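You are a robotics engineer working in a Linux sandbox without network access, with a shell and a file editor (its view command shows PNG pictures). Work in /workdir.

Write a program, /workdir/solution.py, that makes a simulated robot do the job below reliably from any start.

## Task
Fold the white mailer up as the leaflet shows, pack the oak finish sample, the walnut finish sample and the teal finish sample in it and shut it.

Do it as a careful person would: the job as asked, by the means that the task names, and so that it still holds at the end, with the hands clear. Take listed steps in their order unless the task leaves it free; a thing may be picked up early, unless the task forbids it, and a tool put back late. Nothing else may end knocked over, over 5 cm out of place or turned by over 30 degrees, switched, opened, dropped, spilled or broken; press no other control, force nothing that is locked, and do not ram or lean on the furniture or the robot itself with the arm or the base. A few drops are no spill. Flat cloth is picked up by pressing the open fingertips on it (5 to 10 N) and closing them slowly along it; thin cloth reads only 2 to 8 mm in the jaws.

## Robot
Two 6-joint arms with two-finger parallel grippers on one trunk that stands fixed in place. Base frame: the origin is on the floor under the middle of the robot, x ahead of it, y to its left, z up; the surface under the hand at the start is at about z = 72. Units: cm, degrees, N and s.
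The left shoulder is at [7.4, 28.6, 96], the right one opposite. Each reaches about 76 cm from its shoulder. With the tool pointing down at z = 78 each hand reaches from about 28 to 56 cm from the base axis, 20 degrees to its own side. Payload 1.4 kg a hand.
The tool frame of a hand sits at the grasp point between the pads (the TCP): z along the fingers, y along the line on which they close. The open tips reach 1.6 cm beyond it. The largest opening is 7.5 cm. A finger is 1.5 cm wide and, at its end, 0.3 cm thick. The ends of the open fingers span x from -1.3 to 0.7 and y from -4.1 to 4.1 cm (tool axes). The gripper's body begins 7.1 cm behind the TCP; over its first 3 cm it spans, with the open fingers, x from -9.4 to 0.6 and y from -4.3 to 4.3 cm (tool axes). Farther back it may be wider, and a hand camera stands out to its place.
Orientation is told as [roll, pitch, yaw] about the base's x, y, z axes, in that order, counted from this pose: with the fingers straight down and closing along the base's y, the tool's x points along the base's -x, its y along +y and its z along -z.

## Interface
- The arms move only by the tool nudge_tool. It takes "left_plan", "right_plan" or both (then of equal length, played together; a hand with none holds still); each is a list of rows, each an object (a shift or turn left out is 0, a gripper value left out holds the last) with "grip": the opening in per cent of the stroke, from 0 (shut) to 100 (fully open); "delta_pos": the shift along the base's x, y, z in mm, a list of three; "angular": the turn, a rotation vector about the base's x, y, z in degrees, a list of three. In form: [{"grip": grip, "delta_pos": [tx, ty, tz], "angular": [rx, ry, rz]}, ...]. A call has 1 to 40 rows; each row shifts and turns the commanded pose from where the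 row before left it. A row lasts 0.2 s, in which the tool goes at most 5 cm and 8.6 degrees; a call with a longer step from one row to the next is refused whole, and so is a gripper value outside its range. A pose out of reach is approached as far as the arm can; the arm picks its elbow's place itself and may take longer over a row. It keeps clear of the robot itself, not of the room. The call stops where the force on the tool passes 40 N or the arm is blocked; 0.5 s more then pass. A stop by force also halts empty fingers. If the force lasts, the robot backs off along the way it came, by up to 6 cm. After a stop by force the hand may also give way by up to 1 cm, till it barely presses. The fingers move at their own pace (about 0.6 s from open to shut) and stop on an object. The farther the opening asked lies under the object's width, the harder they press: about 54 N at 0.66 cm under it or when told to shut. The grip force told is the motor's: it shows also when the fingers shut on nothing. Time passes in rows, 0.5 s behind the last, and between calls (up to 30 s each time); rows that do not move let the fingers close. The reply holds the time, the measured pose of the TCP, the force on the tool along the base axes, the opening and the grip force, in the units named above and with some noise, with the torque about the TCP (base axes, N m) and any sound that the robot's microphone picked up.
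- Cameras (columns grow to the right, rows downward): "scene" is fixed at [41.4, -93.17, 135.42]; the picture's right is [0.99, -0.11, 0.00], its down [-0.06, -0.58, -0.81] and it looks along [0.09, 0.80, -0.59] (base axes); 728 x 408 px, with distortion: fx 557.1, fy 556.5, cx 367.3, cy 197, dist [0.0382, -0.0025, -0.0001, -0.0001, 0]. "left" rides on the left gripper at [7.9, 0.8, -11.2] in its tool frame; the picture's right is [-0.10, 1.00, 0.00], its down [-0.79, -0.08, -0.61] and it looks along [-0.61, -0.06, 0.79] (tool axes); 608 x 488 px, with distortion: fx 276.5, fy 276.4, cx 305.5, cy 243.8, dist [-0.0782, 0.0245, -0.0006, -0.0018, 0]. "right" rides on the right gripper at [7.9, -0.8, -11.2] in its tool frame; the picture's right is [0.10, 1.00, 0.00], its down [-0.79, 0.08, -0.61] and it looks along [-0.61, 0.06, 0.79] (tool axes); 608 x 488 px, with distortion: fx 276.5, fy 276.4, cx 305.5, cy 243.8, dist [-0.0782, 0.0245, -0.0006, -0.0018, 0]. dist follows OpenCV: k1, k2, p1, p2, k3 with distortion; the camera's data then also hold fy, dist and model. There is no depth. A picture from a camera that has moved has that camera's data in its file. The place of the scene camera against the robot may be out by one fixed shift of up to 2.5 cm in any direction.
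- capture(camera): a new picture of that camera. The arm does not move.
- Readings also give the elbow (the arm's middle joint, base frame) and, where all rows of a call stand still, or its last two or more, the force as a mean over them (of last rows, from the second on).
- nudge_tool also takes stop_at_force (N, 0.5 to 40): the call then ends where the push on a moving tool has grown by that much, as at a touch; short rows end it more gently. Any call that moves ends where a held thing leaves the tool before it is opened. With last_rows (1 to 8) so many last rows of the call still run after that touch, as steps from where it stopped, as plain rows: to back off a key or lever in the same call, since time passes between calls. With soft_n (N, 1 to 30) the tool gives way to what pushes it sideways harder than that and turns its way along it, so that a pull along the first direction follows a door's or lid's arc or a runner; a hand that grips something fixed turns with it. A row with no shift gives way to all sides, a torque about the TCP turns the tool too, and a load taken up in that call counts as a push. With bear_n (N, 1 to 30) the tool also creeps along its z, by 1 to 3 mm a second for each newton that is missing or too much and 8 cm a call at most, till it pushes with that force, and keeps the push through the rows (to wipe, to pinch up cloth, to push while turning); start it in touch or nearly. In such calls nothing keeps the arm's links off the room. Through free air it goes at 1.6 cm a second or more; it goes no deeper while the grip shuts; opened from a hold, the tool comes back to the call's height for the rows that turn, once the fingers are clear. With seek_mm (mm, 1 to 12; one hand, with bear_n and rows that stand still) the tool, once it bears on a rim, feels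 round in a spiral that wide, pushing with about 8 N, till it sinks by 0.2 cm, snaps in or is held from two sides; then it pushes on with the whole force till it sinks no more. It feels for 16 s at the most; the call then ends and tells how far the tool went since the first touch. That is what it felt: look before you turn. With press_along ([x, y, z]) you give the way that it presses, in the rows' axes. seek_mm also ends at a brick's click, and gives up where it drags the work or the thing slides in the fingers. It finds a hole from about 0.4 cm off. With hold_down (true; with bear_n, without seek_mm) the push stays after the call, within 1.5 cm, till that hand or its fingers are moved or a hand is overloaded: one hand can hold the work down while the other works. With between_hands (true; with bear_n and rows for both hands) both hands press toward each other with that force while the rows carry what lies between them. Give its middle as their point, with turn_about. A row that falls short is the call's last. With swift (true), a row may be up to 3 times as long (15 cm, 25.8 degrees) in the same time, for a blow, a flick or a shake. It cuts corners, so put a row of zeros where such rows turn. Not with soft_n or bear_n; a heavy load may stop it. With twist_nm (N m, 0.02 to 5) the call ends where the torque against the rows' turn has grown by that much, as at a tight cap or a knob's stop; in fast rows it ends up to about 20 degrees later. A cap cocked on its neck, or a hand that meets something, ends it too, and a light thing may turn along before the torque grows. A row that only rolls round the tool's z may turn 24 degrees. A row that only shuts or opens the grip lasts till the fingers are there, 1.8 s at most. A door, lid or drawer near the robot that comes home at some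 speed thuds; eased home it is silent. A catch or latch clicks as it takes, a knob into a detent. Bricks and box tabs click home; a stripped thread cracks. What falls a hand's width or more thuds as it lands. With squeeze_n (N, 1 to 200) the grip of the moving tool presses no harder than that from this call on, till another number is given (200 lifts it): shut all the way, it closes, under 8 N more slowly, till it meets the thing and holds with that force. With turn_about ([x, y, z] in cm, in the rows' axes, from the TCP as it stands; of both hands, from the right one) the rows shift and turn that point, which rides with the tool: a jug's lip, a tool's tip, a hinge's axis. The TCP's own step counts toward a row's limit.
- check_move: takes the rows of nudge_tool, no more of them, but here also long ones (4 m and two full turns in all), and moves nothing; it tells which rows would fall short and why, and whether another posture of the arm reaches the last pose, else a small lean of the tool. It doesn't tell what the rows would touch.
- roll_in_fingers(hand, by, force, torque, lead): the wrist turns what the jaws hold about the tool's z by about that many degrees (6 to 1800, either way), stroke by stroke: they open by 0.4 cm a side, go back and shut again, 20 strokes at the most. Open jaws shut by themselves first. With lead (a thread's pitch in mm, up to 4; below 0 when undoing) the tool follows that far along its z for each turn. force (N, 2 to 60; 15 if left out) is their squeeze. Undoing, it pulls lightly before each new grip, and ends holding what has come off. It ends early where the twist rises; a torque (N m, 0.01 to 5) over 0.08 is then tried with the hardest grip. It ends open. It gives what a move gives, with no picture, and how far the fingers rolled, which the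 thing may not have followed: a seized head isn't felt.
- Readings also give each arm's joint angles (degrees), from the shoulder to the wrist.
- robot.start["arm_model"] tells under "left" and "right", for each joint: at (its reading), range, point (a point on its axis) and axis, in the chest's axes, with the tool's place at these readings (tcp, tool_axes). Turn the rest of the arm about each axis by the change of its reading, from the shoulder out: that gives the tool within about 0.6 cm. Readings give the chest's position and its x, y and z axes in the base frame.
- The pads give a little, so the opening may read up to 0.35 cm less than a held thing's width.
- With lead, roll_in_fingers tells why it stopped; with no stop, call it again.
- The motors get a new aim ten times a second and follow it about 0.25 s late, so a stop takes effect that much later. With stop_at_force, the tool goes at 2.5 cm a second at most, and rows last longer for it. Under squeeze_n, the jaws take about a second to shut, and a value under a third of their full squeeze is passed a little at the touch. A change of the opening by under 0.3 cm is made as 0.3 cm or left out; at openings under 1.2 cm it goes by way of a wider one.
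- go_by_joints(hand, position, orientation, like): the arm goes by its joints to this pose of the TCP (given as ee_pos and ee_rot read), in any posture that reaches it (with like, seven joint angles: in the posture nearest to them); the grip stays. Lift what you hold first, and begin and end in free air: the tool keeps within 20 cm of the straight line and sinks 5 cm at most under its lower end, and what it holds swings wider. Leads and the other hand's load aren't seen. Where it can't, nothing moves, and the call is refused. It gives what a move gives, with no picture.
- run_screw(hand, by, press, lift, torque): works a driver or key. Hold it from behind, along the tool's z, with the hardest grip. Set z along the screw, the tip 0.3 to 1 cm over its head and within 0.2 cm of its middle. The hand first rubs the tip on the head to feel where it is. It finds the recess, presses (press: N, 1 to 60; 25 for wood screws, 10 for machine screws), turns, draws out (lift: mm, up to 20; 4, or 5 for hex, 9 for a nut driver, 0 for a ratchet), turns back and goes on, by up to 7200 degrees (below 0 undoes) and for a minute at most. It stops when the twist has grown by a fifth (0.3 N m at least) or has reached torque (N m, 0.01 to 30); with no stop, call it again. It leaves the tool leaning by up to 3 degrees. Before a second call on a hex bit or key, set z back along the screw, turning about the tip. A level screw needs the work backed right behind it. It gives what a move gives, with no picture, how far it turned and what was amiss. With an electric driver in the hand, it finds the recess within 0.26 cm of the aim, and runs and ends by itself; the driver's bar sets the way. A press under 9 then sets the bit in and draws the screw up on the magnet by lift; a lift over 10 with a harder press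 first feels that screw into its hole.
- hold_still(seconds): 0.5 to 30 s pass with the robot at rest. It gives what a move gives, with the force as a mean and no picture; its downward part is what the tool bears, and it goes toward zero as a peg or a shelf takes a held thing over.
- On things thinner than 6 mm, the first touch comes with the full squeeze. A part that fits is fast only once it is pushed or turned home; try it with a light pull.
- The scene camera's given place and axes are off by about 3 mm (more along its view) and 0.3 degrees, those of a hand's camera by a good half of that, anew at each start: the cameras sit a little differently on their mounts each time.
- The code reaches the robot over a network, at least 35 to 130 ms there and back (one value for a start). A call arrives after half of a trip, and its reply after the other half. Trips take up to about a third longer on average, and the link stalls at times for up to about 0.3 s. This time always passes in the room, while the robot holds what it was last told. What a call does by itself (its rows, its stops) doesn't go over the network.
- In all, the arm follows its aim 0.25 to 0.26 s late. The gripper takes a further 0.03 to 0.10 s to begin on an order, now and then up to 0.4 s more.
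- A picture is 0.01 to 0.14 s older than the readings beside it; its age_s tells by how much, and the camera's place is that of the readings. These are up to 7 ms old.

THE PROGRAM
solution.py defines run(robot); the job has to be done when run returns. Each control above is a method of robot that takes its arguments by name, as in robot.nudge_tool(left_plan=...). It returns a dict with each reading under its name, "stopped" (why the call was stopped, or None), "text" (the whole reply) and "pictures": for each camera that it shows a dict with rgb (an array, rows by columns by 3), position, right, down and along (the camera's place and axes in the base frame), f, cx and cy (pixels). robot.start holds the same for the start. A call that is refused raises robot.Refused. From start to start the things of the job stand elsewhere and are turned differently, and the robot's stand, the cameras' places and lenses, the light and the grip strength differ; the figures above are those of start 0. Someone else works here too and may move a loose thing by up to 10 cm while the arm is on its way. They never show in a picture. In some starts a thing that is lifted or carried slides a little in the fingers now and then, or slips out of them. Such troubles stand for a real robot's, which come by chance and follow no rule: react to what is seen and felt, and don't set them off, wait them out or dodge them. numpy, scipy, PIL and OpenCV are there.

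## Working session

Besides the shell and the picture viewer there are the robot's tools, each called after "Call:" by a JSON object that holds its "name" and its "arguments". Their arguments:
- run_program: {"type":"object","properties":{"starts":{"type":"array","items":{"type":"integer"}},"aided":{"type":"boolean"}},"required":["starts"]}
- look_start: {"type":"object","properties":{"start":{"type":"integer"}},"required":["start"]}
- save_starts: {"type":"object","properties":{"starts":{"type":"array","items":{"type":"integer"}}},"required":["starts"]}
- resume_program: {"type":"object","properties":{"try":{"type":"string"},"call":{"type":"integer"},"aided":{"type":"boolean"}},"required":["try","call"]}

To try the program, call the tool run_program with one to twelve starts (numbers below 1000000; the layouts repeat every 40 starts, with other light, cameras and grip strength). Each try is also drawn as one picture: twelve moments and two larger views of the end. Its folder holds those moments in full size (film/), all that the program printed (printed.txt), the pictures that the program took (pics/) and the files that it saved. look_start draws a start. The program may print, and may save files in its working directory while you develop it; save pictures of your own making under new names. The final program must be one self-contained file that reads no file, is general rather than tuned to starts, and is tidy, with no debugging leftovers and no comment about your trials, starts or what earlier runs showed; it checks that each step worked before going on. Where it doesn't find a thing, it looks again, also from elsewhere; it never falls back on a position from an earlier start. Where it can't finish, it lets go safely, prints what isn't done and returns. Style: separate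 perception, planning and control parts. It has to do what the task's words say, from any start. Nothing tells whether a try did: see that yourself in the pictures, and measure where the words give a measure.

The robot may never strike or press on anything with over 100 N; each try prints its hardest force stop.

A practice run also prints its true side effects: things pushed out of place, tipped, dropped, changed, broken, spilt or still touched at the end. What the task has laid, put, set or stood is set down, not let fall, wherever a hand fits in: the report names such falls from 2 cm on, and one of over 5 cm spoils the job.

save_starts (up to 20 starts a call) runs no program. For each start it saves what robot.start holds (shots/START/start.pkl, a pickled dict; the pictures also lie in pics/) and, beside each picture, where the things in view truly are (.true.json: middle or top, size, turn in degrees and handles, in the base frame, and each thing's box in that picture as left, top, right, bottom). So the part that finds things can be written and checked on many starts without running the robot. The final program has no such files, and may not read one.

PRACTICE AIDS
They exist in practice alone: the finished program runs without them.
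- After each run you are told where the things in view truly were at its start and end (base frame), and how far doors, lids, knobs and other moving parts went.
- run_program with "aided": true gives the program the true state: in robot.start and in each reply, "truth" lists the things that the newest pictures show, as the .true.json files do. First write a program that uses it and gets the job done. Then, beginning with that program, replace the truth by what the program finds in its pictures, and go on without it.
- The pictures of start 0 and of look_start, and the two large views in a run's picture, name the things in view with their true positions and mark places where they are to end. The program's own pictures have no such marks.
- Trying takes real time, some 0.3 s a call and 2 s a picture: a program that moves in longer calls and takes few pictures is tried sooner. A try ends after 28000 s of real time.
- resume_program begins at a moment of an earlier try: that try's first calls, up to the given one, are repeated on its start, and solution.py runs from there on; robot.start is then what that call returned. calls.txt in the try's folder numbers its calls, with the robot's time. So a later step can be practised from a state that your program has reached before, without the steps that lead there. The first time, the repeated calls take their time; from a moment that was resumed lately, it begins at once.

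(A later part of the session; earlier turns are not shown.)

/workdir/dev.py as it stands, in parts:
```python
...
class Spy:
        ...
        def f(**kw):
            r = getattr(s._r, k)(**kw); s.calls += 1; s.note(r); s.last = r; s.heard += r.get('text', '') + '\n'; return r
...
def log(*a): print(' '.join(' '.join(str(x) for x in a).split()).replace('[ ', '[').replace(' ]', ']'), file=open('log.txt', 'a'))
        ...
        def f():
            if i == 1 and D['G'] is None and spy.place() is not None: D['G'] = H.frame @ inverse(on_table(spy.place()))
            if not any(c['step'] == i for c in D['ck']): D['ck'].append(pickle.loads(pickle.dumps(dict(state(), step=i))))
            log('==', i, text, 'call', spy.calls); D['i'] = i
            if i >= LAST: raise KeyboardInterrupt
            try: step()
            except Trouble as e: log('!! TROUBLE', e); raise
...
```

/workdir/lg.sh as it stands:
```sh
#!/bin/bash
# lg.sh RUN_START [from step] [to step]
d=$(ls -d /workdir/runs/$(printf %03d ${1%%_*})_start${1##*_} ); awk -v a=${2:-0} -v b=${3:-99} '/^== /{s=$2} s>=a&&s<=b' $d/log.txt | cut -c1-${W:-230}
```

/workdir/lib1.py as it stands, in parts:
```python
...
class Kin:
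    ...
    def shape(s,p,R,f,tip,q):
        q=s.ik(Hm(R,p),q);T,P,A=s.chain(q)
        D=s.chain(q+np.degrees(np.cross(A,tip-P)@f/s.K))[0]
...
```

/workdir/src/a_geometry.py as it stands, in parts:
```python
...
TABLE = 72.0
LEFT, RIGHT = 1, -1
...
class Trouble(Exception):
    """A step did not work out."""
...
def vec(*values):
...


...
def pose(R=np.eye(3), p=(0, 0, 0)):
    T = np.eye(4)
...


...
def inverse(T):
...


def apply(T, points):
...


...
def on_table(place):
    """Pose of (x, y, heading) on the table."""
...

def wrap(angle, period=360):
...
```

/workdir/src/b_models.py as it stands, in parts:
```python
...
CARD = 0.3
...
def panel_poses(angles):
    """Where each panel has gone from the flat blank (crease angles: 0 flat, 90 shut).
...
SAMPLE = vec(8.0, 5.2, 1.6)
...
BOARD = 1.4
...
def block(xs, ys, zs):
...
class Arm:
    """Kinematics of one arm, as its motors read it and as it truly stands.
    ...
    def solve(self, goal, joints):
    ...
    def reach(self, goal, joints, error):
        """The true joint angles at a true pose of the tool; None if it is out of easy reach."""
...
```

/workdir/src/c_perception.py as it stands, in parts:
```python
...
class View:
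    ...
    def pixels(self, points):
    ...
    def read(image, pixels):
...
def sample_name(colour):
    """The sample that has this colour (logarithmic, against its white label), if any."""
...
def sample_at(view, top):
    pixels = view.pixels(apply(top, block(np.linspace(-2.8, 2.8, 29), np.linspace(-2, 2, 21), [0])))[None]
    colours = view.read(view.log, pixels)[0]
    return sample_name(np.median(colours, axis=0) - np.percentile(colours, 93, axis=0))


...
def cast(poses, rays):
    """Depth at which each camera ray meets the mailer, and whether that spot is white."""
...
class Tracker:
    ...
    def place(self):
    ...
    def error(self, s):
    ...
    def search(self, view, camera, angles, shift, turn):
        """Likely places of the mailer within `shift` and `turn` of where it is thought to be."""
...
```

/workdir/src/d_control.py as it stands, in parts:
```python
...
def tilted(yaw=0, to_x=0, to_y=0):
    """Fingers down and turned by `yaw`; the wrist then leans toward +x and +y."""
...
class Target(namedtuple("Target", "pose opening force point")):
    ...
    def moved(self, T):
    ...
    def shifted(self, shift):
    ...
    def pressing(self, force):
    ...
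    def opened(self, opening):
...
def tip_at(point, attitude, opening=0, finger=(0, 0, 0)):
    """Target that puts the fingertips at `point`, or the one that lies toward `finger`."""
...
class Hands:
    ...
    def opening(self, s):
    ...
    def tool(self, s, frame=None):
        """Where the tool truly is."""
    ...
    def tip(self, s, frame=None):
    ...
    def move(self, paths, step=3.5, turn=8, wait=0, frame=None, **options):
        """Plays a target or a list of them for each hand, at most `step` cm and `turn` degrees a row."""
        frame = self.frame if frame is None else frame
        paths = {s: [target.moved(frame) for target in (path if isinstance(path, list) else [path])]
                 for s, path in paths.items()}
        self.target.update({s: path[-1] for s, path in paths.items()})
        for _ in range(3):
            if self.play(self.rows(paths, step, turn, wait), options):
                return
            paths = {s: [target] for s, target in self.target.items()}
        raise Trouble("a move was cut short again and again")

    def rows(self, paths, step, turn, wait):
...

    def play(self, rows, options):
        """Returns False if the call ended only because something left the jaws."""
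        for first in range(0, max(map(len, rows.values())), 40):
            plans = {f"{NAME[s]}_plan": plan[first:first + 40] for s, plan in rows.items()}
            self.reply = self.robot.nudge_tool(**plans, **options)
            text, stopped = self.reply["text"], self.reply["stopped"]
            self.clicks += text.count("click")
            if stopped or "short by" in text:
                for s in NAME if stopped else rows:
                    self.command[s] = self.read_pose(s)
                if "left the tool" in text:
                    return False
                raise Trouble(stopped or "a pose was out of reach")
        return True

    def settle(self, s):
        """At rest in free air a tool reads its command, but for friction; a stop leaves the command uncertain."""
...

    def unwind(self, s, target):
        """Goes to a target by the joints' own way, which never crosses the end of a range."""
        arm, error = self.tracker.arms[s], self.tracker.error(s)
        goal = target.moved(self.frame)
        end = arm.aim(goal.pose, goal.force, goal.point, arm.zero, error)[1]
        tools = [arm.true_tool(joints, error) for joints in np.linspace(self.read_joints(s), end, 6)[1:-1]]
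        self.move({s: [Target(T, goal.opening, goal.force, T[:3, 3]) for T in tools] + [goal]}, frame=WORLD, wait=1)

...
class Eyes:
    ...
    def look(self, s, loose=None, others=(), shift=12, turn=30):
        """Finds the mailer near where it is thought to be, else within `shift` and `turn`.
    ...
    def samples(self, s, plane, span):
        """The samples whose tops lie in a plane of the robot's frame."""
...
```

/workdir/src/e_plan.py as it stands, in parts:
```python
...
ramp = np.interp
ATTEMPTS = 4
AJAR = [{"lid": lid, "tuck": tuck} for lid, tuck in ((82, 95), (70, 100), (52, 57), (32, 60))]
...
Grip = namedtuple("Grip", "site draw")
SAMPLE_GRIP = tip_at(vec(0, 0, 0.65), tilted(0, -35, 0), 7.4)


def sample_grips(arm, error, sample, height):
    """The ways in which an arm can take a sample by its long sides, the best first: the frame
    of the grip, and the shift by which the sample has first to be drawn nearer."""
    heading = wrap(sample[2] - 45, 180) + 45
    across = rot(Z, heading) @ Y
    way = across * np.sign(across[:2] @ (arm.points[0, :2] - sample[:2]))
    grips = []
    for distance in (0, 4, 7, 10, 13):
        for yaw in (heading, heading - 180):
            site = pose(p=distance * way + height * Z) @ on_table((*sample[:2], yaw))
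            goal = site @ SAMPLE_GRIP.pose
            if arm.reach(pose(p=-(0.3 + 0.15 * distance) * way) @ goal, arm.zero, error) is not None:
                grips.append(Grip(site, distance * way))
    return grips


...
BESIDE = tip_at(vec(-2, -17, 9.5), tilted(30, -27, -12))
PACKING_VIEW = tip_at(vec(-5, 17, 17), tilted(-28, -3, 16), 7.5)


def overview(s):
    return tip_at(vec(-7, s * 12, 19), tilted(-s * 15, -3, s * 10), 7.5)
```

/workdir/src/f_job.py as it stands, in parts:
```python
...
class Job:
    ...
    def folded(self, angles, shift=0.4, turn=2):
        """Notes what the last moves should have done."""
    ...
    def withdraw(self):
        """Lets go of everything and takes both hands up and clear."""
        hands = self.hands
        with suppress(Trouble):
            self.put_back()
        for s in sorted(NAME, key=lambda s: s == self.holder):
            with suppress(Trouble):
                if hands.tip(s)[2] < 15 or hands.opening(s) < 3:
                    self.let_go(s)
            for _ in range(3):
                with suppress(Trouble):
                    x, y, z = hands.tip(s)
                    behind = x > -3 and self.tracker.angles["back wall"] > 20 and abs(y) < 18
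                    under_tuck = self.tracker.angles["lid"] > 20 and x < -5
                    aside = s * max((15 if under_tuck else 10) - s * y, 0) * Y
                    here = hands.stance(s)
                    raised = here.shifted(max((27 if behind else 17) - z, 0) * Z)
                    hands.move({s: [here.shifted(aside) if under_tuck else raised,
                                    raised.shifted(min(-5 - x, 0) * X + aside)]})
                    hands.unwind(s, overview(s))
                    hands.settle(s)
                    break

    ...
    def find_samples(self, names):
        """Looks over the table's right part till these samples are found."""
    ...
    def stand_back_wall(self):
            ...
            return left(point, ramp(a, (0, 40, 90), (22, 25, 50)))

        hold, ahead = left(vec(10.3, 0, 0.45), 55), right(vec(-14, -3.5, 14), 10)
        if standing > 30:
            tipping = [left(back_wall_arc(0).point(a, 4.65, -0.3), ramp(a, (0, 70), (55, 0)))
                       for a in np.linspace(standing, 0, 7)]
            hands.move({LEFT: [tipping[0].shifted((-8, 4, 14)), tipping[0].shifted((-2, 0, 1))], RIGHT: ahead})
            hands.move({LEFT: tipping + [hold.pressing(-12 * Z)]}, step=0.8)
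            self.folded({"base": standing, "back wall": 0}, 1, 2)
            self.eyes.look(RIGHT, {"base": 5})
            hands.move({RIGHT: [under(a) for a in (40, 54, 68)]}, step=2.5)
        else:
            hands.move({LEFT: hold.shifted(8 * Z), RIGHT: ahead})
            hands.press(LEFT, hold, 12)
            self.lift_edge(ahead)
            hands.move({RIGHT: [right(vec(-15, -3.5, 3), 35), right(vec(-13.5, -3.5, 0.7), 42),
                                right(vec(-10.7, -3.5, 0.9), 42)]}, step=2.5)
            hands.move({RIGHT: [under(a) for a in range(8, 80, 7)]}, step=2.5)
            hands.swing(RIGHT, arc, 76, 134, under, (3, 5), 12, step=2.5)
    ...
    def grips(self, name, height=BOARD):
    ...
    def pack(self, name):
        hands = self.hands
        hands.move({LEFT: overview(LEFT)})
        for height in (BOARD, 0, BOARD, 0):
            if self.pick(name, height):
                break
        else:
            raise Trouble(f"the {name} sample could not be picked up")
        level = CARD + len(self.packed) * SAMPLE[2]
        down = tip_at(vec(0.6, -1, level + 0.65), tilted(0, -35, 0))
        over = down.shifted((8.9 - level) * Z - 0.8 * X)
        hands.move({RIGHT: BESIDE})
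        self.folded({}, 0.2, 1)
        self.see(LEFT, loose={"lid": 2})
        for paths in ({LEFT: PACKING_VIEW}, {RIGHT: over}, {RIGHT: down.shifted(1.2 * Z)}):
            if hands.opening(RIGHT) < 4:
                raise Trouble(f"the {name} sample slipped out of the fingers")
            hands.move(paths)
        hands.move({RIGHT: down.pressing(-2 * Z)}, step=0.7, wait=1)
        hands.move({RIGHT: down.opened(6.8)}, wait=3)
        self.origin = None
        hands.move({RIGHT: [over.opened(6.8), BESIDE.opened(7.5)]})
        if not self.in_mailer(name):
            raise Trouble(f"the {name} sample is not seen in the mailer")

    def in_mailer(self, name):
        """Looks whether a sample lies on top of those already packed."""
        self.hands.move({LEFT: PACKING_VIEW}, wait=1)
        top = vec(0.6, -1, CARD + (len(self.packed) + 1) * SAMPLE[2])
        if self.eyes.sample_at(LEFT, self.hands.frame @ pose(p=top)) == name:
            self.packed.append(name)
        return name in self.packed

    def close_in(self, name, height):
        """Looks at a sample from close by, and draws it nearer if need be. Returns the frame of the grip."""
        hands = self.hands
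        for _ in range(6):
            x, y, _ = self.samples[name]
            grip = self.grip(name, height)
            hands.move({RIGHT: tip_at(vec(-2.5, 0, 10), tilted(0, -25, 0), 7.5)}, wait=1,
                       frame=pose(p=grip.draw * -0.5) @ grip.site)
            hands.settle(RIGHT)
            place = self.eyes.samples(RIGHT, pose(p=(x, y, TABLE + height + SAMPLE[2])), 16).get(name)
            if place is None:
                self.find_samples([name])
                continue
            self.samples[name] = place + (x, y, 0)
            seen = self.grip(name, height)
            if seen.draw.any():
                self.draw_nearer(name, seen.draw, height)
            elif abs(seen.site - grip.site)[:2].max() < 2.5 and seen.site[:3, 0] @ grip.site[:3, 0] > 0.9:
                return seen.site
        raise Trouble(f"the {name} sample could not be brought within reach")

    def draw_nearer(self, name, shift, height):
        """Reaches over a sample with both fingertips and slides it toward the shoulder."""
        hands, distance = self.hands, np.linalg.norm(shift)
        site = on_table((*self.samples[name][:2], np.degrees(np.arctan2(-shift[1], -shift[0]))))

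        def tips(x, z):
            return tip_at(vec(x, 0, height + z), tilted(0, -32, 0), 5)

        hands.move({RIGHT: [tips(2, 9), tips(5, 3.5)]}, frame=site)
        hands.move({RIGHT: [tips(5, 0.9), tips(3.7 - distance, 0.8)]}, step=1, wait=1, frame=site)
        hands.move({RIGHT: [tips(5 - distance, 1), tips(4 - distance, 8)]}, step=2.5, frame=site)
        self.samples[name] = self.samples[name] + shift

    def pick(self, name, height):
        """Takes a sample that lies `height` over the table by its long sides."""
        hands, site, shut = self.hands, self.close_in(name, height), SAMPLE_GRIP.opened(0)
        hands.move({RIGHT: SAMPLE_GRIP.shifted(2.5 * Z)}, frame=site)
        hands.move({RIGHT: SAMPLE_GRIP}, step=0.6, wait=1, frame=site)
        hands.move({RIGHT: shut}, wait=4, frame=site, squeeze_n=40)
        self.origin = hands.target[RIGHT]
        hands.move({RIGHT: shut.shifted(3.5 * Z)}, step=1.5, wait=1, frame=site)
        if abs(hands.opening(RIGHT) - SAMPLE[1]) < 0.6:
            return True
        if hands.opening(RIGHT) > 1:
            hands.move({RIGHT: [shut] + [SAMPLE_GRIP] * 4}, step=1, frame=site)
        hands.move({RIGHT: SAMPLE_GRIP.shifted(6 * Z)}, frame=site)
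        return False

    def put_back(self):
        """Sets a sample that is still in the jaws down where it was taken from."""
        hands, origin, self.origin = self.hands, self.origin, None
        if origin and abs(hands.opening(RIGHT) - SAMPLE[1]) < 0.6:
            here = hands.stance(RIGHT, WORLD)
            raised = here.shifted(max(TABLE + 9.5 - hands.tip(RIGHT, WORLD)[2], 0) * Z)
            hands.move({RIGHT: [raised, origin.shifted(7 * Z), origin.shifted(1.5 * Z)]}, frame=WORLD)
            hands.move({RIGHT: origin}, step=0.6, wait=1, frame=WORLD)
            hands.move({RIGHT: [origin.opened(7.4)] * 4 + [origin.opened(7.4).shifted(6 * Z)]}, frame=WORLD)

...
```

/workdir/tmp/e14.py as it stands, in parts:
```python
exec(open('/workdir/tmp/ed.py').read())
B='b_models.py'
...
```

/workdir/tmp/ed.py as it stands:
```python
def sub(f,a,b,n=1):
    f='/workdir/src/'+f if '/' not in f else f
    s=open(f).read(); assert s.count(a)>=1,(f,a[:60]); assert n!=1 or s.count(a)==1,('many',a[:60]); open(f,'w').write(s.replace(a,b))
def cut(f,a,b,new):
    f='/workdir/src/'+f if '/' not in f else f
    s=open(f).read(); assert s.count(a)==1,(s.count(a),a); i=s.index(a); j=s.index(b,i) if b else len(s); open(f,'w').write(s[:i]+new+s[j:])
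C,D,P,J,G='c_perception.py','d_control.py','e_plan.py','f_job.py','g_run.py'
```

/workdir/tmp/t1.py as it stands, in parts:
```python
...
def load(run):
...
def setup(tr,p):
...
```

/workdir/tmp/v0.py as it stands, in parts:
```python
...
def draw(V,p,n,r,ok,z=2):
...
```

```bash
cd /workdir && cat > tmp/j55.py <<'E'
exec(open('/workdir/tmp/t1.py').read())
np.set_printoptions(precision=2,suppress=True,linewidth=200)
import glob
for d in sorted(glob.glob('/workdir/runs/09[0-4]_start*')):
    try: P=pickle.load(open(d+'/pics.pkl','rb'));ck=pickle.load(open(d+'/ck.pkl','rb'))
    except Exception: continue
    L=open(d+'/log.txt').read().split('\n')
    o=[]
    for i,l in enumerate(L):
        if ' pick:' in l and i>0 and ' pick:' not in L[i-1] and ' pick:' in L[i+2]:
            import re
            a=[np.array(re.search(r'R\[([^\]]*)\]',L[i+k]).group(1).split(),float) for k in (0,1,2)]
            o.append('z%.1f d%s %s'%(a[1][2],np.round((a[2]-a[1])[:2],1),re.findall(r' o(\d\.\d)',L[i+2])))
    if o: print(d[-11:],' | '.join(o))
E
python tmp/j55.py
```

```text
094_start41 z2.2 d[0. 0.] ['5.1'] | z2.4 d[0.1 0. ] ['5.1'] | z2.3 d[0.1 0.1] ['5.1']
094_start42 z2.0 d[ 0.  -0.1] ['5.1'] | z2.2 d[0.  0.1] ['5.1'] | z2.1 d[0.1 0. ] ['5.1']
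094_start46 z2.1 d[-0.1  0.1] ['5.1'] | z2.2 d[-0.1  0.1] ['5.1'] | z2.1 d[0.  0.1] ['5.1']
094_start47 z2.2 d[0.1 0.1] ['5.1'] | z2.4 d[-0.1  0. ] ['5.1'] | z2.2 d[-0.1 -0.1] ['5.1'] | z2.3 d[0.  0.1] ['5.1']
094_start48 z2.3 d[-0.1  0.1] ['5.1'] | z2.4 d[-0.2  0.2] ['5.1'] | z2.4 d[0.  0.1] ['5.1']
094_start50 z2.2 d[-0.1 -0.1] ['5.1'] | z2.3 d[0. 0.] ['5.1'] | z2.2 d[-0.1 -0.1] ['5.1']
094_start51 z2.1 d[-0.1  0.1] ['5.1'] | z2.3 d[-0.1  0. ] ['5.1'] | z2.2 d[0. 0.] ['5.1']
094_start55 z3.5 d[1.1 0.4] [] | z3.4 d[-0.2  0.5] [] | z3.4 d[0.1 0.3] ['0.1'] | z3.4 d[-0.2  0.5] [] | z3.4 d[0.1 0.2] [] | z3.3 d[-0.1  0.4] [] | z3.4 d[0.1 0.2] [] | z3.3 d[0.2 0.5] [] | z2.3 d[ 0.  -0.1] ['5.2']
094_start56 z2.0 d[-0.3  0.1] ['5.1'] | z2.1 d[0.  0.1] ['5.1'] | z2.2 d[-0.1  0. ] ['5.1']
094_start57 z1.9 d[0.  0.1] ['5.1'] | z2.1 d[-0.2  0. ] ['5.1'] | z2.3 d[-0.1  0. ] ['5.1']
094_start60 z2.3 d[-0.1  0. ] ['5.1'] | z2.2 d[0. 0.] ['5.1'] | z2.1 d[-0.1  0.1] ['5.1']
```

```bash
cd /workdir && grep -n -A4 "def front_view" src/f_job.py; sed -n 248,268p src/f_job.py; grep -l "was blocked" runs/0[789]*/log.txt | while read f; do echo $f $(grep -v TROUBLE $f | grep "was blocked" | awk '{print $2}' | head -4); done; cat > tmp/j55.py <<'E'
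exec(open('/workdir/tmp/t1.py').read())
np.set_printoptions(precision=2,suppress=True,linewidth=200)
for st in (55,41,48,57):
  P,tr=load((94,st));ck=pickle.load(open('/workdir/runs/094_start%d/ck.pkl'%st,'rb'));G=ck[-1]['G']
  for i,p in enumerate(P):
    if 'plane' in p and i<37:
        V,cam=setup(tr,p);f=find_samples(V,inverse(cam)@p['plane'],p['span']);o=[]
        for n,v in f.items():
            t=[t for k,t in p['truth'].items() if k.startswith(n)]
            if t: c=apply(G,np.array(t[0]['centre'],float));o.append('%s true%s err%s'%(n[0],c,v[:2]+p['plane'][:2,3]-c[:2]))
        print(st,i,*o)
E
python tmp/j55.py; grep -n -i "someone\|moved" runs/094_start55/*.txt | head
```

```text
259:    def front_view():
260-        return tip_at(vec(-15, -2, 17), tilted(-20, -10, 0), 7.5)
261-
262-    def fold_back_wall(self):
263-        """A side wall only locks if the back wall stands all but square by itself."""
            hands.move({RIGHT: [tip_at(vec(x, -3.5, z), low) for x, z in ((-15, 3), (-13.5, 0.3), (-11.5, 0.3))]}, step=2.5)
        hands.move({RIGHT: tip_at(vec(-10.2, -3.5, 0.8), low).pressing(X)}, step=1.5)
        peak = hands.swing(RIGHT, arc, 20, 148, push, (5.5, 8.5), 16)
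        hands.dwell(15)
        hands.move({RIGHT: [push(a) for a in range(140, 69, -10)]
                    + [tip_at(vec(-11, -3.5, 6), leaning(35, 170, 90)), self.front_view()]}, step=2.5, wait=1)
        self.folded({"front wall": 0.6 * min(peak, 138)})
        self.see(RIGHT, loose={"back wall": 8, "front wall": 7}, others=[{"back wall": 0, "front wall": 0}])
        self.require("front wall", 74)

    @staticmethod
    def front_view():
        return tip_at(vec(-15, -2, 17), tilted(-20, -10, 0), 7.5)

    def fold_back_wall(self):
        """A side wall only locks if the back wall stands all but square by itself."""
        for dwell in (15, 25):
            if self.holder or self.tracker.angles["back wall"] < 86.5:
                self.crease_back_wall(dwell)
        self.require("back wall", 83)

runs/080_start21/log.txt press_hom:1189
runs/094_start44/log.txt lift_edge:1218 fold_fron:1246 withdraw:1054 fold_fron:1246
55 9 w true[ 53.3  -26.54  74.2 ] err[-0.05 -0.09] t true[ 62.22 -25.11  74.2 ] err[-0.06 -0.1 ]
55 10 o true[ 44.39 -27.97  74.2 ] err[-0.09 -0.04]
55 30 o true[ 44.39 -27.97  74.2 ] err[-0.13  0.03] w true[ 53.3  -26.54  74.2 ] err[-0.12 -0.07]
55 31 o true[ 48.3 -27.4  74.2] err[-0.14  1.57] w true[ 53.5  -26.54  74.2 ] err[0.46 1.62]
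55 32 o true[ 48.3 -27.4  74.2] err[-0.56  1.32] w true[ 53.5  -26.54  74.2 ] err[0.03 1.36] t true[ 62.22 -25.11  74.2 ] err[0.74 1.41]
55 33 o true[ 50.2  -26.71  74.2 ] err[-0.1   0.08] w true[ 55.41 -26.25  74.2 ] err[-0.06  0.1 ] t true[ 62.22 -25.11  74.2 ] err[-0.08  0.04]
55 34 o true[ 52.81 -26.33  74.2 ] err[-0.11  1.57] w true[ 58.01 -25.87  74.2 ] err[0.42 1.6 ] t true[ 63.22 -25.01  74.2 ] err[0.93 1.67]
55 35 o true[ 52.81 -26.33  74.2 ] err[-0.35  1.32] w true[ 58.01 -25.87  74.2 ] err[0.18 1.36] t true[ 63.22 -25.01  74.2 ] err[0.67 1.46]
41 9 o true[ 40.52 -26.47  74.2 ] err[ 0.13 -0.02] w true[ 49.52 -25.69  74.2 ] err[0.06 0.05] t true[ 58.52 -24.9   74.2 ] err[-0.02  0.08]
41 27 o true[ 40.52 -26.47  74.2 ] err[ 0.04 -0.1 ] w true[ 49.52 -25.69  74.2 ] err[-0.04 -0.12]
41 30 w true[ 49.52 -25.69  74.2 ] err[ 0.06 -0.1 ] t true[ 58.52 -24.9   74.2 ] err[-0.02 -0.1 ]
41 33 t true[ 58.52 -24.9   74.2 ] err[0.23 0.02]
41 34 t true[ 54.92 -25.19  74.2 ] err[ 0.11 -0.08]
48 9 w true[ 43.55 -25.5   74.2 ] err[-0.24 -0.26] o true[ 35.02 -22.81  74.2 ] err[-0.21 -0.26]
48 10 w true[ 43.55 -25.5   74.2 ] err[-0.21 -0.05] o true[ 35.02 -22.81  74.2 ] err[-0.22 -0.14]
48 11 t true[ 52.19 -28.19  74.2 ] err[-0.46 -0.46] w true[ 43.55 -25.5   74.2 ] err[-0.33 -0.52] o true[ 35.02 -22.81  74.2 ] err[-0.32 -0.57]
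48 31 w true[ 43.55 -25.5   74.2 ] err[-0.38 -0.51] o true[ 35.02 -22.81  74.2 ] err[-0.31 -0.52]
48 34 t true[ 52.19 -28.19  74.2 ] err[-0.4  -0.44] w true[ 43.55 -25.5   74.2 ] err[-0.26 -0.49]
57 9 o true[ 28.56 -16.65  74.2 ] err[-0.01 -0.34] w true[ 37.15 -14.02  74.2 ] err[-0.07 -0.34]
57 10 o true[ 28.56 -16.65  74.2 ] err[-0.06 -0.22] w true[ 37.15 -14.02  74.2 ] err[-0.09 -0.2 ] t true[ 45.74 -11.39  74.2 ] err[-0.15 -0.16]
57 33 o true[ 28.76 -17.05  74.2 ] err[ 0.03 -0.38] w true[ 37.55 -15.02  74.2 ] err[-0.06 -0.44]
57 36 w true[ 37.55 -15.02  74.2 ] err[-0.01 -0.49] t true[ 46.25 -12.99  74.2 ] err[-0.08 -0.54]
```

```bash
cd /workdir && cat > tmp/j44.py <<'E'
exec(open('/workdir/tmp/dv.py').read())
np.set_printoptions(precision=1,suppress=True,linewidth=200)
ck=pickle.load(open('/workdir/runs/094_start55/ck.pkl','rb'));M=ck[0]['model']
arm=Arm(M['arm_model']['right'],np.array(M['chest position'],float))
for c in ck:
    if c['step'] is None and (253<=c['calls']<=266):
        r=c['reply'];j=np.array(r['right_joint angles'])[Arm.JOINTS];cj=arm.solve(c['hands']['command'][-1],j)
        print(c['calls'],j,cj-j,np.array(r['right_ee_pos']),np.array(r['right_ee_rot']),np.array(r['right_force']),r['right_ft_torque'],r['right_elbow'])
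E
python tmp/j44.py; ls runs/094_start55 runs/094_start55/film; rm -f z.png; python - <<'E'
import cv2,glob,numpy as np
f=sorted(glob.glob('/workdir/runs/094_start55/film/*'))
ims=[cv2.imread(x) for x in (f[6],f[7])]+[cv2.imread(x) for x in sorted(glob.glob('/workdir/shots/15/pics/*.png'))]
h=480
ims=[cv2.resize(i,(640,h)) for i in ims]
while len(ims)%3: ims.append(0*ims[0])
cv2.imwrite('/workdir/z.png',np.vstack([np.hstack(ims[i:i+3]) for i in range(0,len(ims),3)]))
E
```

```text
253 [  -6.5   34.5   89.2   62.3   62.9 -106.7] [-0.   0.3 -0.3  0.3  0.2 -0.1] [ 45.5 -30.6  85. ] [ -1.9 -27.7  99.2] [-0.5  0.3  0.3] [-0.02, -0.01, -0.04] [22.9, -31.91, 117.78]
255 [  -7.1   43.8   92.6   53.5   53.9 -109. ] [-0.2 -0.   0.7 -0.4 -0.3 -0.1] [ 45.4 -28.4  78.3] [ -1.9 -37.2  99.3] [1.5 0.1 0.2] [-0.02, 0.04, -0.01] [26.1, -32.5, 115.0]
256 [  -7.3   45.5   93.2   50.9   53.6 -109.2] [-0.   1.5  1.  -1.8  0.   0.1] [ 45.6 -28.5  76.9] [ -2.5 -37.4  99.6] [-0.8 -0.5  5.2] [0.02, -0.15, 0.02] [26.7, -32.6, 114.5]
257 [  -7.3   45.8   92.9   49.    52.  -109.2] [-0.   1.2  1.3  0.1  1.6  0.1] [ 46.5 -28.2  76.9] [ -5.5 -38.3 101.1] [-0.2 -0.5  4.6] [-0.02, -0.02, -0.01] [26.8, -32.69, 114.39]
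258 [  -7.3   43.1   92.6   54.7   53.2 -109.1] [-0.  -0.5  0.2  0.1  0.4 -0. ] [ 45.2 -28.3  78.8] [ -1.5 -38.1  98.8] [ 0.8 -0.6 -0.4] [0.0, 0.01, -0.03] [25.91, -32.5, 115.29]
259 [  -7.2   40.2   90.9   58.9   53.6 -108.7] [-0.1 -0.3  0.2  0.3  0.  -0.4] [ 45.3 -28.4  81.4] [ -1.6 -37.5  98.8] [-0.3 -0.4 -0.4] [0.01, -0.01, 0.01] [24.89, -32.4, 116.2]
260 [  -6.4   36.4   90.1   59.7   63.  -106.2] [-0.  -0.7  0.7 -0.   0.  -0.2] [ 45.7 -30.6  83.4] [ -1.4 -27.6  98.7] [1.1 0.2 1.2] [0.0, -0.03, 0.01] [23.59, -32.0, 117.29]
262 [  -3.2   43.2   77.5   63.6   62.9 -103.2] [ 0.1  0.3 -0.1  0.3 -0.2 -0.1] [ 49.5 -28.6  83.7] [ -2.  -27.4  99.4] [-2.5  0.8  0. ] [0.01, -0.02, -0.02] [26.1, -31.09, 115.19]
264 [  -4.1   51.    82.2   55.    53.7 -105.6] [-0.2  0.3  0.4 -0.5 -0.6 -0.3] [ 48.7 -26.6  77. ] [ -1.5 -37.1  99.3] [-3.   0.1  0.9] [-0.03, -0.01, 0.01] [28.5, -31.6, 112.6]
265 [  -4.3   51.7   81.8   54.3   52.1 -105.7] [ 0.   2.7  1.4 -3.5  1.  -0.2] [ 49.1 -26.3  76.8] [ -2.5 -38.5  99.7] [-2.  -0.8  7.7] [0.01, -0.23, -0.01] [28.58, -31.7, 112.39]
266 [  -4.4   52.    81.8   54.5   50.3 -105.2] [ 0.1  2.4  1.4 -3.7  2.8 -0.7] [ 48.9 -25.9  76.8] [ -2.  -40.4  98.5] [-1.2 -0.6  7.9] [0.05, 0.01, 0.0] [28.69, -31.71, 112.29]
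runs/094_start55:
calls.txt
ck.pkl
film
film.png
log.txt
pics
pics.pkl
printed.txt
solution.py

runs/094_start55/film:
00_0s.png
01_24s.png
02_49s.png
03_86s.png
04_120s.png
05_167s.png
06_218s.png
07_274s.png
08_341s.png
09_479s.png
10_590s.png
11_722s.png
```

View /workdir/z.png

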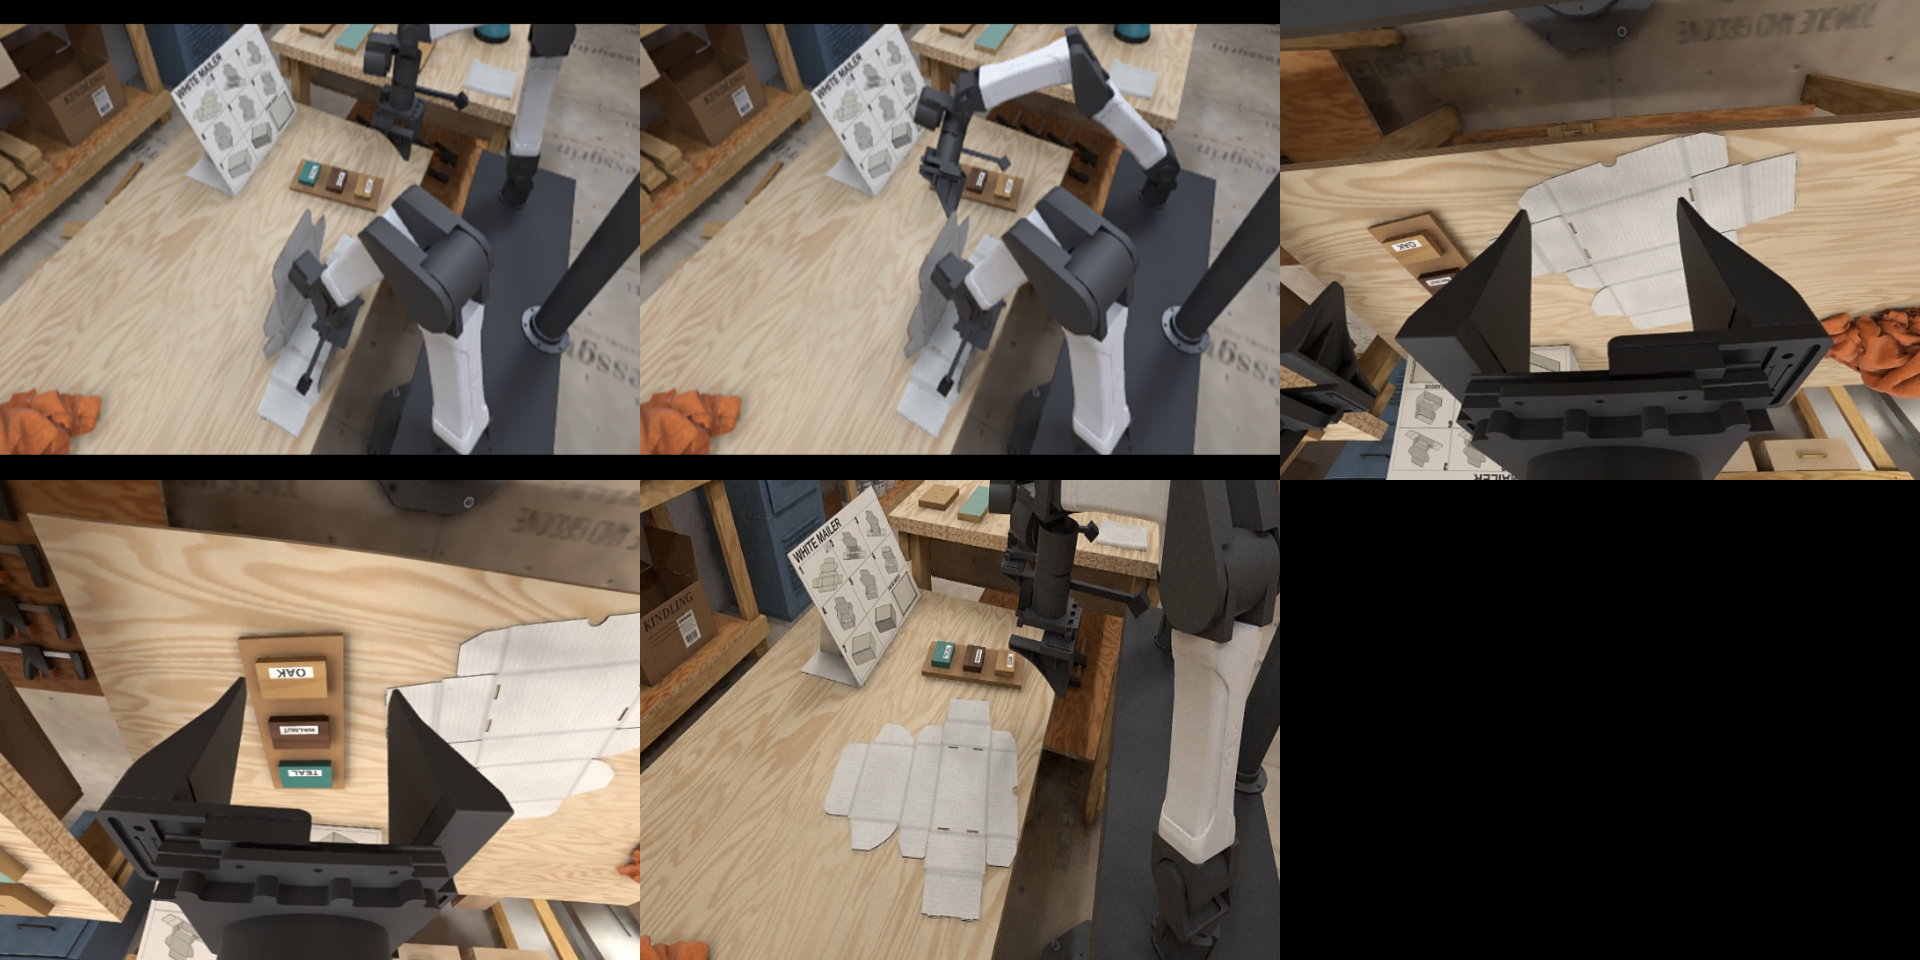

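```bash
cd /workdir && W=170 ./lg.sh 94_47 | grep -n -B9 -A3 "TROUBLE a pose" | cut -c1-150; cat > tmp/j44.py <<'E'
exec(open('/workdir/tmp/dv.py').read())
np.set_printoptions(precision=1,suppress=True,linewidth=200)
import re
L=open('/workdir/runs/094_start47/log.txt').read()
ns=[int(x) for x in re.findall(r'TROUBLE a pose.*\n== \d+ RECOVER call (\d+)',L)]
ck=pickle.load(open('/workdir/runs/094_start47/ck.pkl','rb'));M=ck[0]['model']
for c in ck:
    if c['step'] is None and any(n-4<=c['calls']<=n for n in ns):
        r=c['reply'];print(c['calls'],np.array(r['right_joint angles'])[Arm.JOINTS],np.array(r['right_ee_pos']),np.array(r['right_ee_rot']),c['target'][-1][0][:3,3],np.degrees(np.arctan2(*(-c['target'][-1][0][[1,0],0]))))
E
python tmp/j44.py; cat offs.sh
```

```text
266-458#258 ready_to_:1720 R[-2. -16.9 11.6]l29 o7.5
267-== 16 keep_in_place call 258
268-== 17 pack('walnut',) call 258
269-459#259 pack:1628 L[-7. 12. 19.1]l11 o7.5
270-462#260 close_in:1665 R[6.2 -34.9 11.3]l25 o7.5
271-SAMPLES 31 t[-8.4 -3.3 111.3] w[-0.1 -0.2 111.4] o[8.3 3. 110.6]
272-468#262 close_in:1665 R[4.6 -30.5 11.2]l25 o7.5
273-SAMPLES 32 t[-8.1 -2.9 110.9] w[0.2 0.3 111.3] o[8.6 3.5 111.8]
274-468#263 close_in:1665 R[4.6 -30.5 11.2]l25e[-2. 4.3 -0.2] o7.5
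275:!! TROUBLE a pose is out of reach
276-== 17 RECOVER call 263
277-469#264 withdraw:1054 L[-7.1 11.9 19.1]l10 o7.5
278-471#265 withdraw:1056 L[-7. 12. 19.1]l10 o7.5
--
285-LOOK 34 right share 0.95 score 117 [42. 7.2 -0.5] B[0.1 -0. -0.1] lid -3/? tuck 0/0
286-484#273 in_mailer:1653 L[-5.1 17. 16.9]l16 o7.5
287-SAMPLE_AT 35 None
288-== 16 keep_in_place call 274
289-== 17 pack('walnut',) call 274
290-485#275 pack:1628 L[-7.1 11.9 18.8]l10 o7.5
291-489#276 close_in:1665 R[6.3 -34.8 11.3]l25 o7.5
292-SAMPLES 36 t[-8.6 -3.5 111.4] w[-0.2 -0.3 111.1] o[8.1 2.9 110.5]
293-489#277 pick:1696 R[6.3 -34.8 11.3]l25e[1. -1.8 6.8] o7.5
294:!! TROUBLE a pose is out of reach
295-== 17 RECOVER call 277
296-490#278 withdraw:1054 L[-7.1 11.9 18.8]l10 o7.5
297-492#279 withdraw:1056 L[-6.9 11.9 19.]l10 o7.5
259 [ 32.1  17.5 116.9  18.2  95.2   3.8] [ 39.5 -10.4  85. ] [ -3.2 -27.7  27.8] [ 39.  -10.2  85.4] 30.366300359556885
260 [  -1.6   44.9   71.6   75.3   68.4 -112.8] [ 48.  -28.9  84.9] [  3.1 -24.3 108.3] [ 48.2 -28.5  84.9] 111.02113784450862
262 [ 14.3  34.1  89.9  54.3 116.   84.1] [ 46.3 -23.2  84.8] [ -1.  -26.1 -70. ] [ 45.9 -22.8  84.9] -68.5707587448266
263 [ 14.3  34.1  89.9  54.3 116.   84.1] [ 46.3 -23.2  84.8] [ -1.  -26.1 -70. ] [ 48.4 -28.4  84.9] 111.33115386079125
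273 [35.1 27.2 82.8 63.3 84.8 23.3] [35.2 -5.5 92.6] [ 7.4 -4.1 11.8] [34.7 -5.1 92.6] 14.045983014178256
275 [35.  27.2 82.8 63.3 84.8 23.3] [35.2 -5.6 92.6] [ 7.4 -4.1 11.8] [34.7 -5.1 92.6] 14.045983014178256
276 [  -1.2   45.7   70.3   76.    68.4 -112.8] [ 48.2 -28.6  84.9] [  3.3 -24.4 108.5] [ 48.4 -28.4  84.9] 111.33115386079125
277 [  -1.2   45.7   70.3   76.    68.4 -112.8] [ 48.2 -28.6  84.9] [  3.3 -24.4 108.5] [ 47.4 -26.6  77.9] 111.08949173391181
#!/bin/bash
cd /workdir
export OMP_NUM_THREADS=1 OPENBLAS_NUM_THREADS=1
printf '%s\n' "$@" | xargs -P2 -I{} sh -c 'python off.py {} > /tmp/o{}.txt 2>&1'
for s in "$@"; do echo "--- $s"; grep -v "arms [12]\.[0-9]" /tmp/o$s.txt | cut -c1-170 | tail -12; grep -A6 "TROUBLE\|Traceback" /tmp/off$s/log.txt | cut -c1-160 | head -8; done
```

```bash
cd /workdir && cat > tmp/e1.py <<'E'
exec(open('/workdir/tmp/ed.py').read())
# perception
sub(C,'''    colours = view.read(view.log, pixels)[0]
    return sample_name(np.median(colours, axis=0) - np.percentile(colours, 93, axis=0))
''','''    colours = view.read(view.log, pixels)[view.read(view.free, pixels) > 0.99]
    if len(colours) < pixels.shape[1] / 3:
        return None
    return sample_name(np.median(colours, axis=0) - np.percentile(colours, 93, axis=0))
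''')
# control
sub(D,'''            if self.play(self.rows(paths, step, turn, wait), options):
                return
''','''            if self.play(self.rows(paths, step, turn, wait), options, max(map(len, paths.values())) == 1):
                return
''')
sub(D,'''    def play(self, rows, options):
        """Returns False if the call ended only because something left the jaws."""
''','''    def play(self, rows, options, straight):
        """Returns False if the move may be taken up again: something has left the jaws,
        or a `straight` move has stuck."""
''')
sub(D,'''                if "left the tool" in text:
''','''                if "left the tool" in text or straight and "was blocked" in text:
''')
sub(D,'''    def unwind(self, s, target):
''','''    def unwind(self, s, target, frame=None):
''')
sub(D,'''        goal = target.moved(self.frame)
        end =''','''        goal = target.moved(self.frame if frame is None else frame)
        end =''')
# planning
sub(P,'ATTEMPTS = 4','ATTEMPTS = 5')
sub(P,'''SAMPLE_GRIP = tip_at(vec(0, 0, 0.65), tilted(0, -35, 0), 7.4)
''','''SAMPLE_GRIP = tip_at(vec(0, 0, 0.65), tilted(0, -35, 0), 7.4)
SAMPLE_VIEW = tip_at(vec(-2.5, 0, 10), tilted(0, -25, 0), 7.5)
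''')
sub(P,'''            if arm.reach(pose(p=-(0.3 + 0.15 * distance) * way) @ goal, arm.zero, error) is not None:
                grips.append(Grip(site, distance * way))
    return grips
''','''            joints = arm.reach(pose(p=-(0.3 + 0.15 * distance) * way) @ goal, arm.zero, error)
            if joints is not None and abs(joints[5] - error[5]) < arm.limits[5, 1] - 4:
                grips.append(Grip(site, distance * way))
    return grips


def way_out(site, others):
    """How far a sample has to go sideways to leave room for a finger between it and its neighbours."""
    for other in others:
        along, across, _ = apply(inverse(site), np.r_[other[:2], 0])
        if abs(along) < 6 and abs(across) < SAMPLE[1] + 1.9:
            return -np.sign(across) * (SAMPLE[1] + 2.8 - abs(across))
    return 0
''')
sub(P,'''PACKING_VIEW = tip_at(vec(-5, 17, 17), tilted(-28, -3, 16), 7.5)


def overview(s):
    return tip_at(vec(-7, s * 12, 19), tilted(-s * 15, -3, s * 10), 7.5)

''','''FRONT_VIEW = tip_at(vec(-15, -2, 17), tilted(-20, -10, 0), 7.5)
PACKING_VIEW = tip_at(vec(-5, 17, 17), tilted(-28, -3, 16), 7.5)


def overview(s):
    return tip_at(vec(-7, s * 12, 19), tilted(-s * 15, -3, s * 10), 7.5)


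def lookout(s, heading):
    """Where a hand waits; the far side of a mailer that is turned is hard to reach."""
    return FRONT_VIEW.shifted(-3 * Y) if s == RIGHT and heading > 40 else overview(s)

''')
# job
sub(J,'''    @staticmethod
    def front_view():
        return tip_at(vec(-15, -2, 17), tilted(-20, -10, 0), 7.5)

''','')
sub(J,'self.front_view()','FRONT_VIEW',0)
sub(J,'hands.unwind(s, overview(s))','hands.unwind(s, lookout(s, wrap(self.tracker.place[2])))')
sub(J,'''            self.folded({"base": standing, "back wall": 0}, 1, 2)
            self.eyes.look(RIGHT, {"base": 5})
''','''            self.folded({"base": standing, "back wall": 0}, 1, 2)
''')
sub(J,'''        for height in (BOARD, 0, BOARD, 0):
            if self.pick(name, height):
                break
        else:
            raise Trouble(f"the {name} sample could not be picked up")
''','''        self.pick(name)
''')
cut(J,'''    def in_mailer(self, name):''','''    def draw_nearer''','''    def in_mailer(self, name):
        """Looks whether a sample lies on top of those already packed."""
        top = self.hands.frame @ pose(p=(0.6, -1, CARD + (len(self.packed) + 1) * SAMPLE[2]))
        for shift in ((0, 0, 0), (1.5, 1, 2), (-2.5, -3, 2)):
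            self.hands.move({LEFT: PACKING_VIEW.shifted(shift)}, wait=1)
            if self.eyes.sample_at(LEFT, top) == name:
                self.packed.append(name)
                return True
        return False

    def close_in(self, name, height):
        """Looks at a sample from close by, and draws it nearer or off its neighbour if need be.
        Returns the frame of the grip."""
        hands = self.hands
        for _ in range(7):
            x, y, _ = self.samples[name]
            grip = self.grip(name, height)
            frame = pose(p=grip.draw * -0.5) @ grip.site
            if hands.tool(RIGHT, frame)[0, 0] > 0.5:
                hands.unwind(RIGHT, SAMPLE_VIEW, frame)
            hands.move({RIGHT: SAMPLE_VIEW}, wait=1, frame=frame)
            hands.settle(RIGHT)
            found = {each: place + (x, y, 0) for each, place in
                     self.eyes.samples(RIGHT, pose(p=(x, y, TABLE + height + SAMPLE[2])), 16).items()}
            if name not in found:
                self.find_samples([name])
                continue
            self.samples[name] = found.pop(name)
            seen = self.grip(name, height)
            aside = way_out(seen.site, found.values())
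            if seen.draw.any():
                self.draw_nearer(name, seen.draw, height)
            elif abs(seen.site - grip.site)[:2].max() < 2.5 and seen.site[:3, 0] @ grip.site[:3, 0] > 0.9:
                if not aside:
                    return seen.site
                self.drag_aside(name, seen.site, aside)
        raise Trouble(f"the {name} sample could not be brought within reach")

    def drag_aside(self, name, site, distance):
        """Slides a sample sideways with the fingertips on its top."""
        hands, start = self.hands, SAMPLE_GRIP.opened(0).shifted((SAMPLE[2] - 0.25) * Z)
        end, pull = start.shifted(distance * Y), 2.5 * np.sign(distance) * Y
        hands.move({RIGHT: start.shifted(1.5 * Z)}, frame=site)
        hands.move({RIGHT: [start.pressing(-5 * Z), end.pressing(pull - 5 * Z)]}, step=0.6, wait=1, frame=site)
        hands.move({RIGHT: [end, end.shifted(4 * Z)]}, step=1.5, frame=site)
        self.samples[name] = self.samples[name] + distance * site[:3, 1]

''')
cut(J,'''    def pick(self, name, height):''','''    def put_back''','''    def pick(self, name):
        """Takes a sample by its long sides, from the board or else from the table."""
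        hands, height = self.hands, BOARD
        for _ in range(4):
            site = self.close_in(name, height)
            hands.move({RIGHT: SAMPLE_GRIP.shifted(2.5 * Z)}, frame=site)
            hands.move({RIGHT: SAMPLE_GRIP}, step=0.6, wait=1, frame=site)
            astride = hands.tip(RIGHT, site)[2] < SAMPLE[2] - 0.1
            if astride and self.lift_sample(site):
                return
            hands.move({RIGHT: SAMPLE_GRIP.shifted(6 * Z)}, frame=site)
            height = BOARD - height if astride else BOARD
        raise Trouble(f"the {name} sample could not be picked up")

    def lift_sample(self, site):
        """Returns whether the sample has come up in the jaws."""
        hands, shut = self.hands, SAMPLE_GRIP.opened(0)
        hands.move({RIGHT: shut}, wait=4, frame=site, squeeze_n=40)
        self.origin = hands.target[RIGHT]
        hands.move({RIGHT: shut.shifted(3.5 * Z)}, step=1.5, wait=1, frame=site)
        if abs(hands.opening(RIGHT) - SAMPLE[1]) < 0.6:
            return True
        if hands.opening(RIGHT) > 1:
            hands.move({RIGHT: [shut] + [SAMPLE_GRIP] * 4}, step=1, frame=site)
        return False

''')
E
python tmp/e1.py && python build.py && cat > tmp/t9.py <<'E'
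exec(open('/workdir/tmp/t1.py').read())
for st in (41,42,46,47,48,50,51,55,56,57,60):
    P,tr=load((94,st));o=[]
    for i,p in enumerate(P):
        if 'top' in p:
            V,cam=setup(tr,p);T=inverse(cam)@p['top']
            px=V.pixels(apply(T, block(np.linspace(-2.8, 2.8, 29), np.linspace(-2, 2, 21), [0])))[None]
            o.append((i,sample_at(V,T),round(float((V.read(V.free,px)>.99).mean()),2)))
    print(st,*o)
E
python tmp/t9.py; for st in 41 42 46 47 48 50 51 55 56 57 60; do echo $st $(grep SAMPLE_AT runs/094_start$st/log.txt | awk '{print $2,$3}'); done
```

```text
41 (29, 'oak', 0.88) (32, None, 0.61) (36, None, 0.31)
42 (41, 'oak', 0.83) (44, None, 0.59) (47, None, 0.26)
46 (32, 'walnut', 0.81) (35, 'teal', 0.6) (38, None, 0.3)
47 (35, None, 0.86) (39, None, 0.86) (44, None, 0.87) (48, 'walnut', 0.89) (51, 'teal', 0.63) (55, 'oak', 0.37)
48 (33, 'oak', 0.89) (36, None, 0.61) (39, None, 0.31)
50 (32, 'oak', 0.76) (35, 'walnut', 0.53) (38, None, 0.22)
51 (37, 'oak', 0.89) (40, 'walnut', 0.56) (43, None, 0.31)
55 (38, None, 0.85) (51, None, 0.91) (55, 'oak', 0.9) (65, 'oak', 0.62)
56 (30, 'oak', 0.79) (33, None, 0.61) (36, None, 0.22)
57 (35, 'oak', 0.84) (38, None, 0.47) (41, None, 0.27)
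60 (41, 'oak', 0.76) (44, 'walnut', 0.51) (47, None, 0.27) (50, None, 0.26) (56, None, 0.22)
41 29 oak 32 walnut 36 teal
42 41 oak 44 walnut 47 teal
46 32 walnut 35 teal 38 oak
47 35 None 39 None 44 None 48 walnut 51 teal 55 oak
48 33 oak 36 walnut 39 teal
50 32 oak 35 walnut 38 teal
51 37 oak 40 walnut 43 teal
55 38 None 51 None 55 oak 65 oak
56 30 oak 33 walnut 36 teal
57 35 oak 38 walnut 41 teal
60 41 oak 44 walnut 47 None 50 None 56 None
```

```bash
cd /workdir && cat > tmp/e2.py <<'E'
exec(open('/workdir/tmp/ed.py').read())
sub(P,'PACKING_VIEW = tip_at(vec(-5, 17, 17), tilted(-28, -3, 16), 7.5)','PACKING_VIEW = tip_at(vec(-5, 17, 17), tilted(-28, -3, 16))')
sub(J,'for shift in ((0, 0, 0), (1.5, 1, 2), (-2.5, -3, 2)):','for shift in ((0, 0, 0), (0, 3, 2), (-3, -1, 2)):')
E
python tmp/e2.py; python build.py; cat > tmp/t9.py <<'E'
exec(open('/workdir/tmp/t1.py').read())
for st in (41,42,50,56,60):
    P,tr=load((94,st));o=[]
    for i,p in enumerate(P):
        if 'top' in p:
            p['tools'][1]=(p['tools'][1][0],0.)
            V,cam=setup(tr,p);T=inverse(cam)@p['top'];r=[]
            box=on_table(tr.place)
            for sh in ((0,0,0),(0,3,2),(-3,-1,2)):
                c=pose(p=box[:3,:3]@np.array(sh,float))@cam
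                pts=apply(inverse(c)@p['top'], block(np.linspace(-2.8, 2.8, 29), np.linspace(-2, 2, 21), [0]))
                px=V.pixels(pts)[None]
                d=cast(inverse(c)@box@np.array(list(panel_poses(tr.angles).values())),pts/pts[:,2:])[0]
                r.append('%.2f/%.2f'%((V.read(V.free,px)>.99).mean(),(d>pts[:,2]).mean()))
            o.append((i,*r))
    print(st,*o)
E
python tmp/t9.py
```

```text
41 (29, '1.00/1.00', '1.00/1.00', '0.99/1.00') (32, '1.00/1.00', '1.00/1.00', '0.99/1.00') (36, '1.00/1.00', '1.00/1.00', '0.98/1.00')
42 (41, '1.00/1.00', '1.00/1.00', '0.99/1.00') (44, '1.00/1.00', '1.00/1.00', '0.97/1.00') (47, '1.00/1.00', '1.00/1.00', '0.97/1.00')
50 (32, '1.00/1.00', '1.00/1.00', '0.98/1.00') (35, '1.00/1.00', '1.00/1.00', '0.98/1.00') (38, '1.00/1.00', '1.00/1.00', '0.95/1.00')
56 (30, '1.00/1.00', '1.00/1.00', '0.98/1.00') (33, '1.00/1.00', '1.00/1.00', '0.99/1.00') (36, '1.00/1.00', '1.00/1.00', '0.97/1.00')
60 (41, '1.00/1.00', '1.00/1.00', '0.99/1.00') (44, '1.00/1.00', '1.00/1.00', '0.99/1.00') (47, '1.00/1.00', '1.00/1.00', '0.97/1.00') (50, '1.00/1.00', '1.00/1.00', '0.96/1.00') (56, '1.00/1.00', '1.00/1.00', '0.92/1.00')
```

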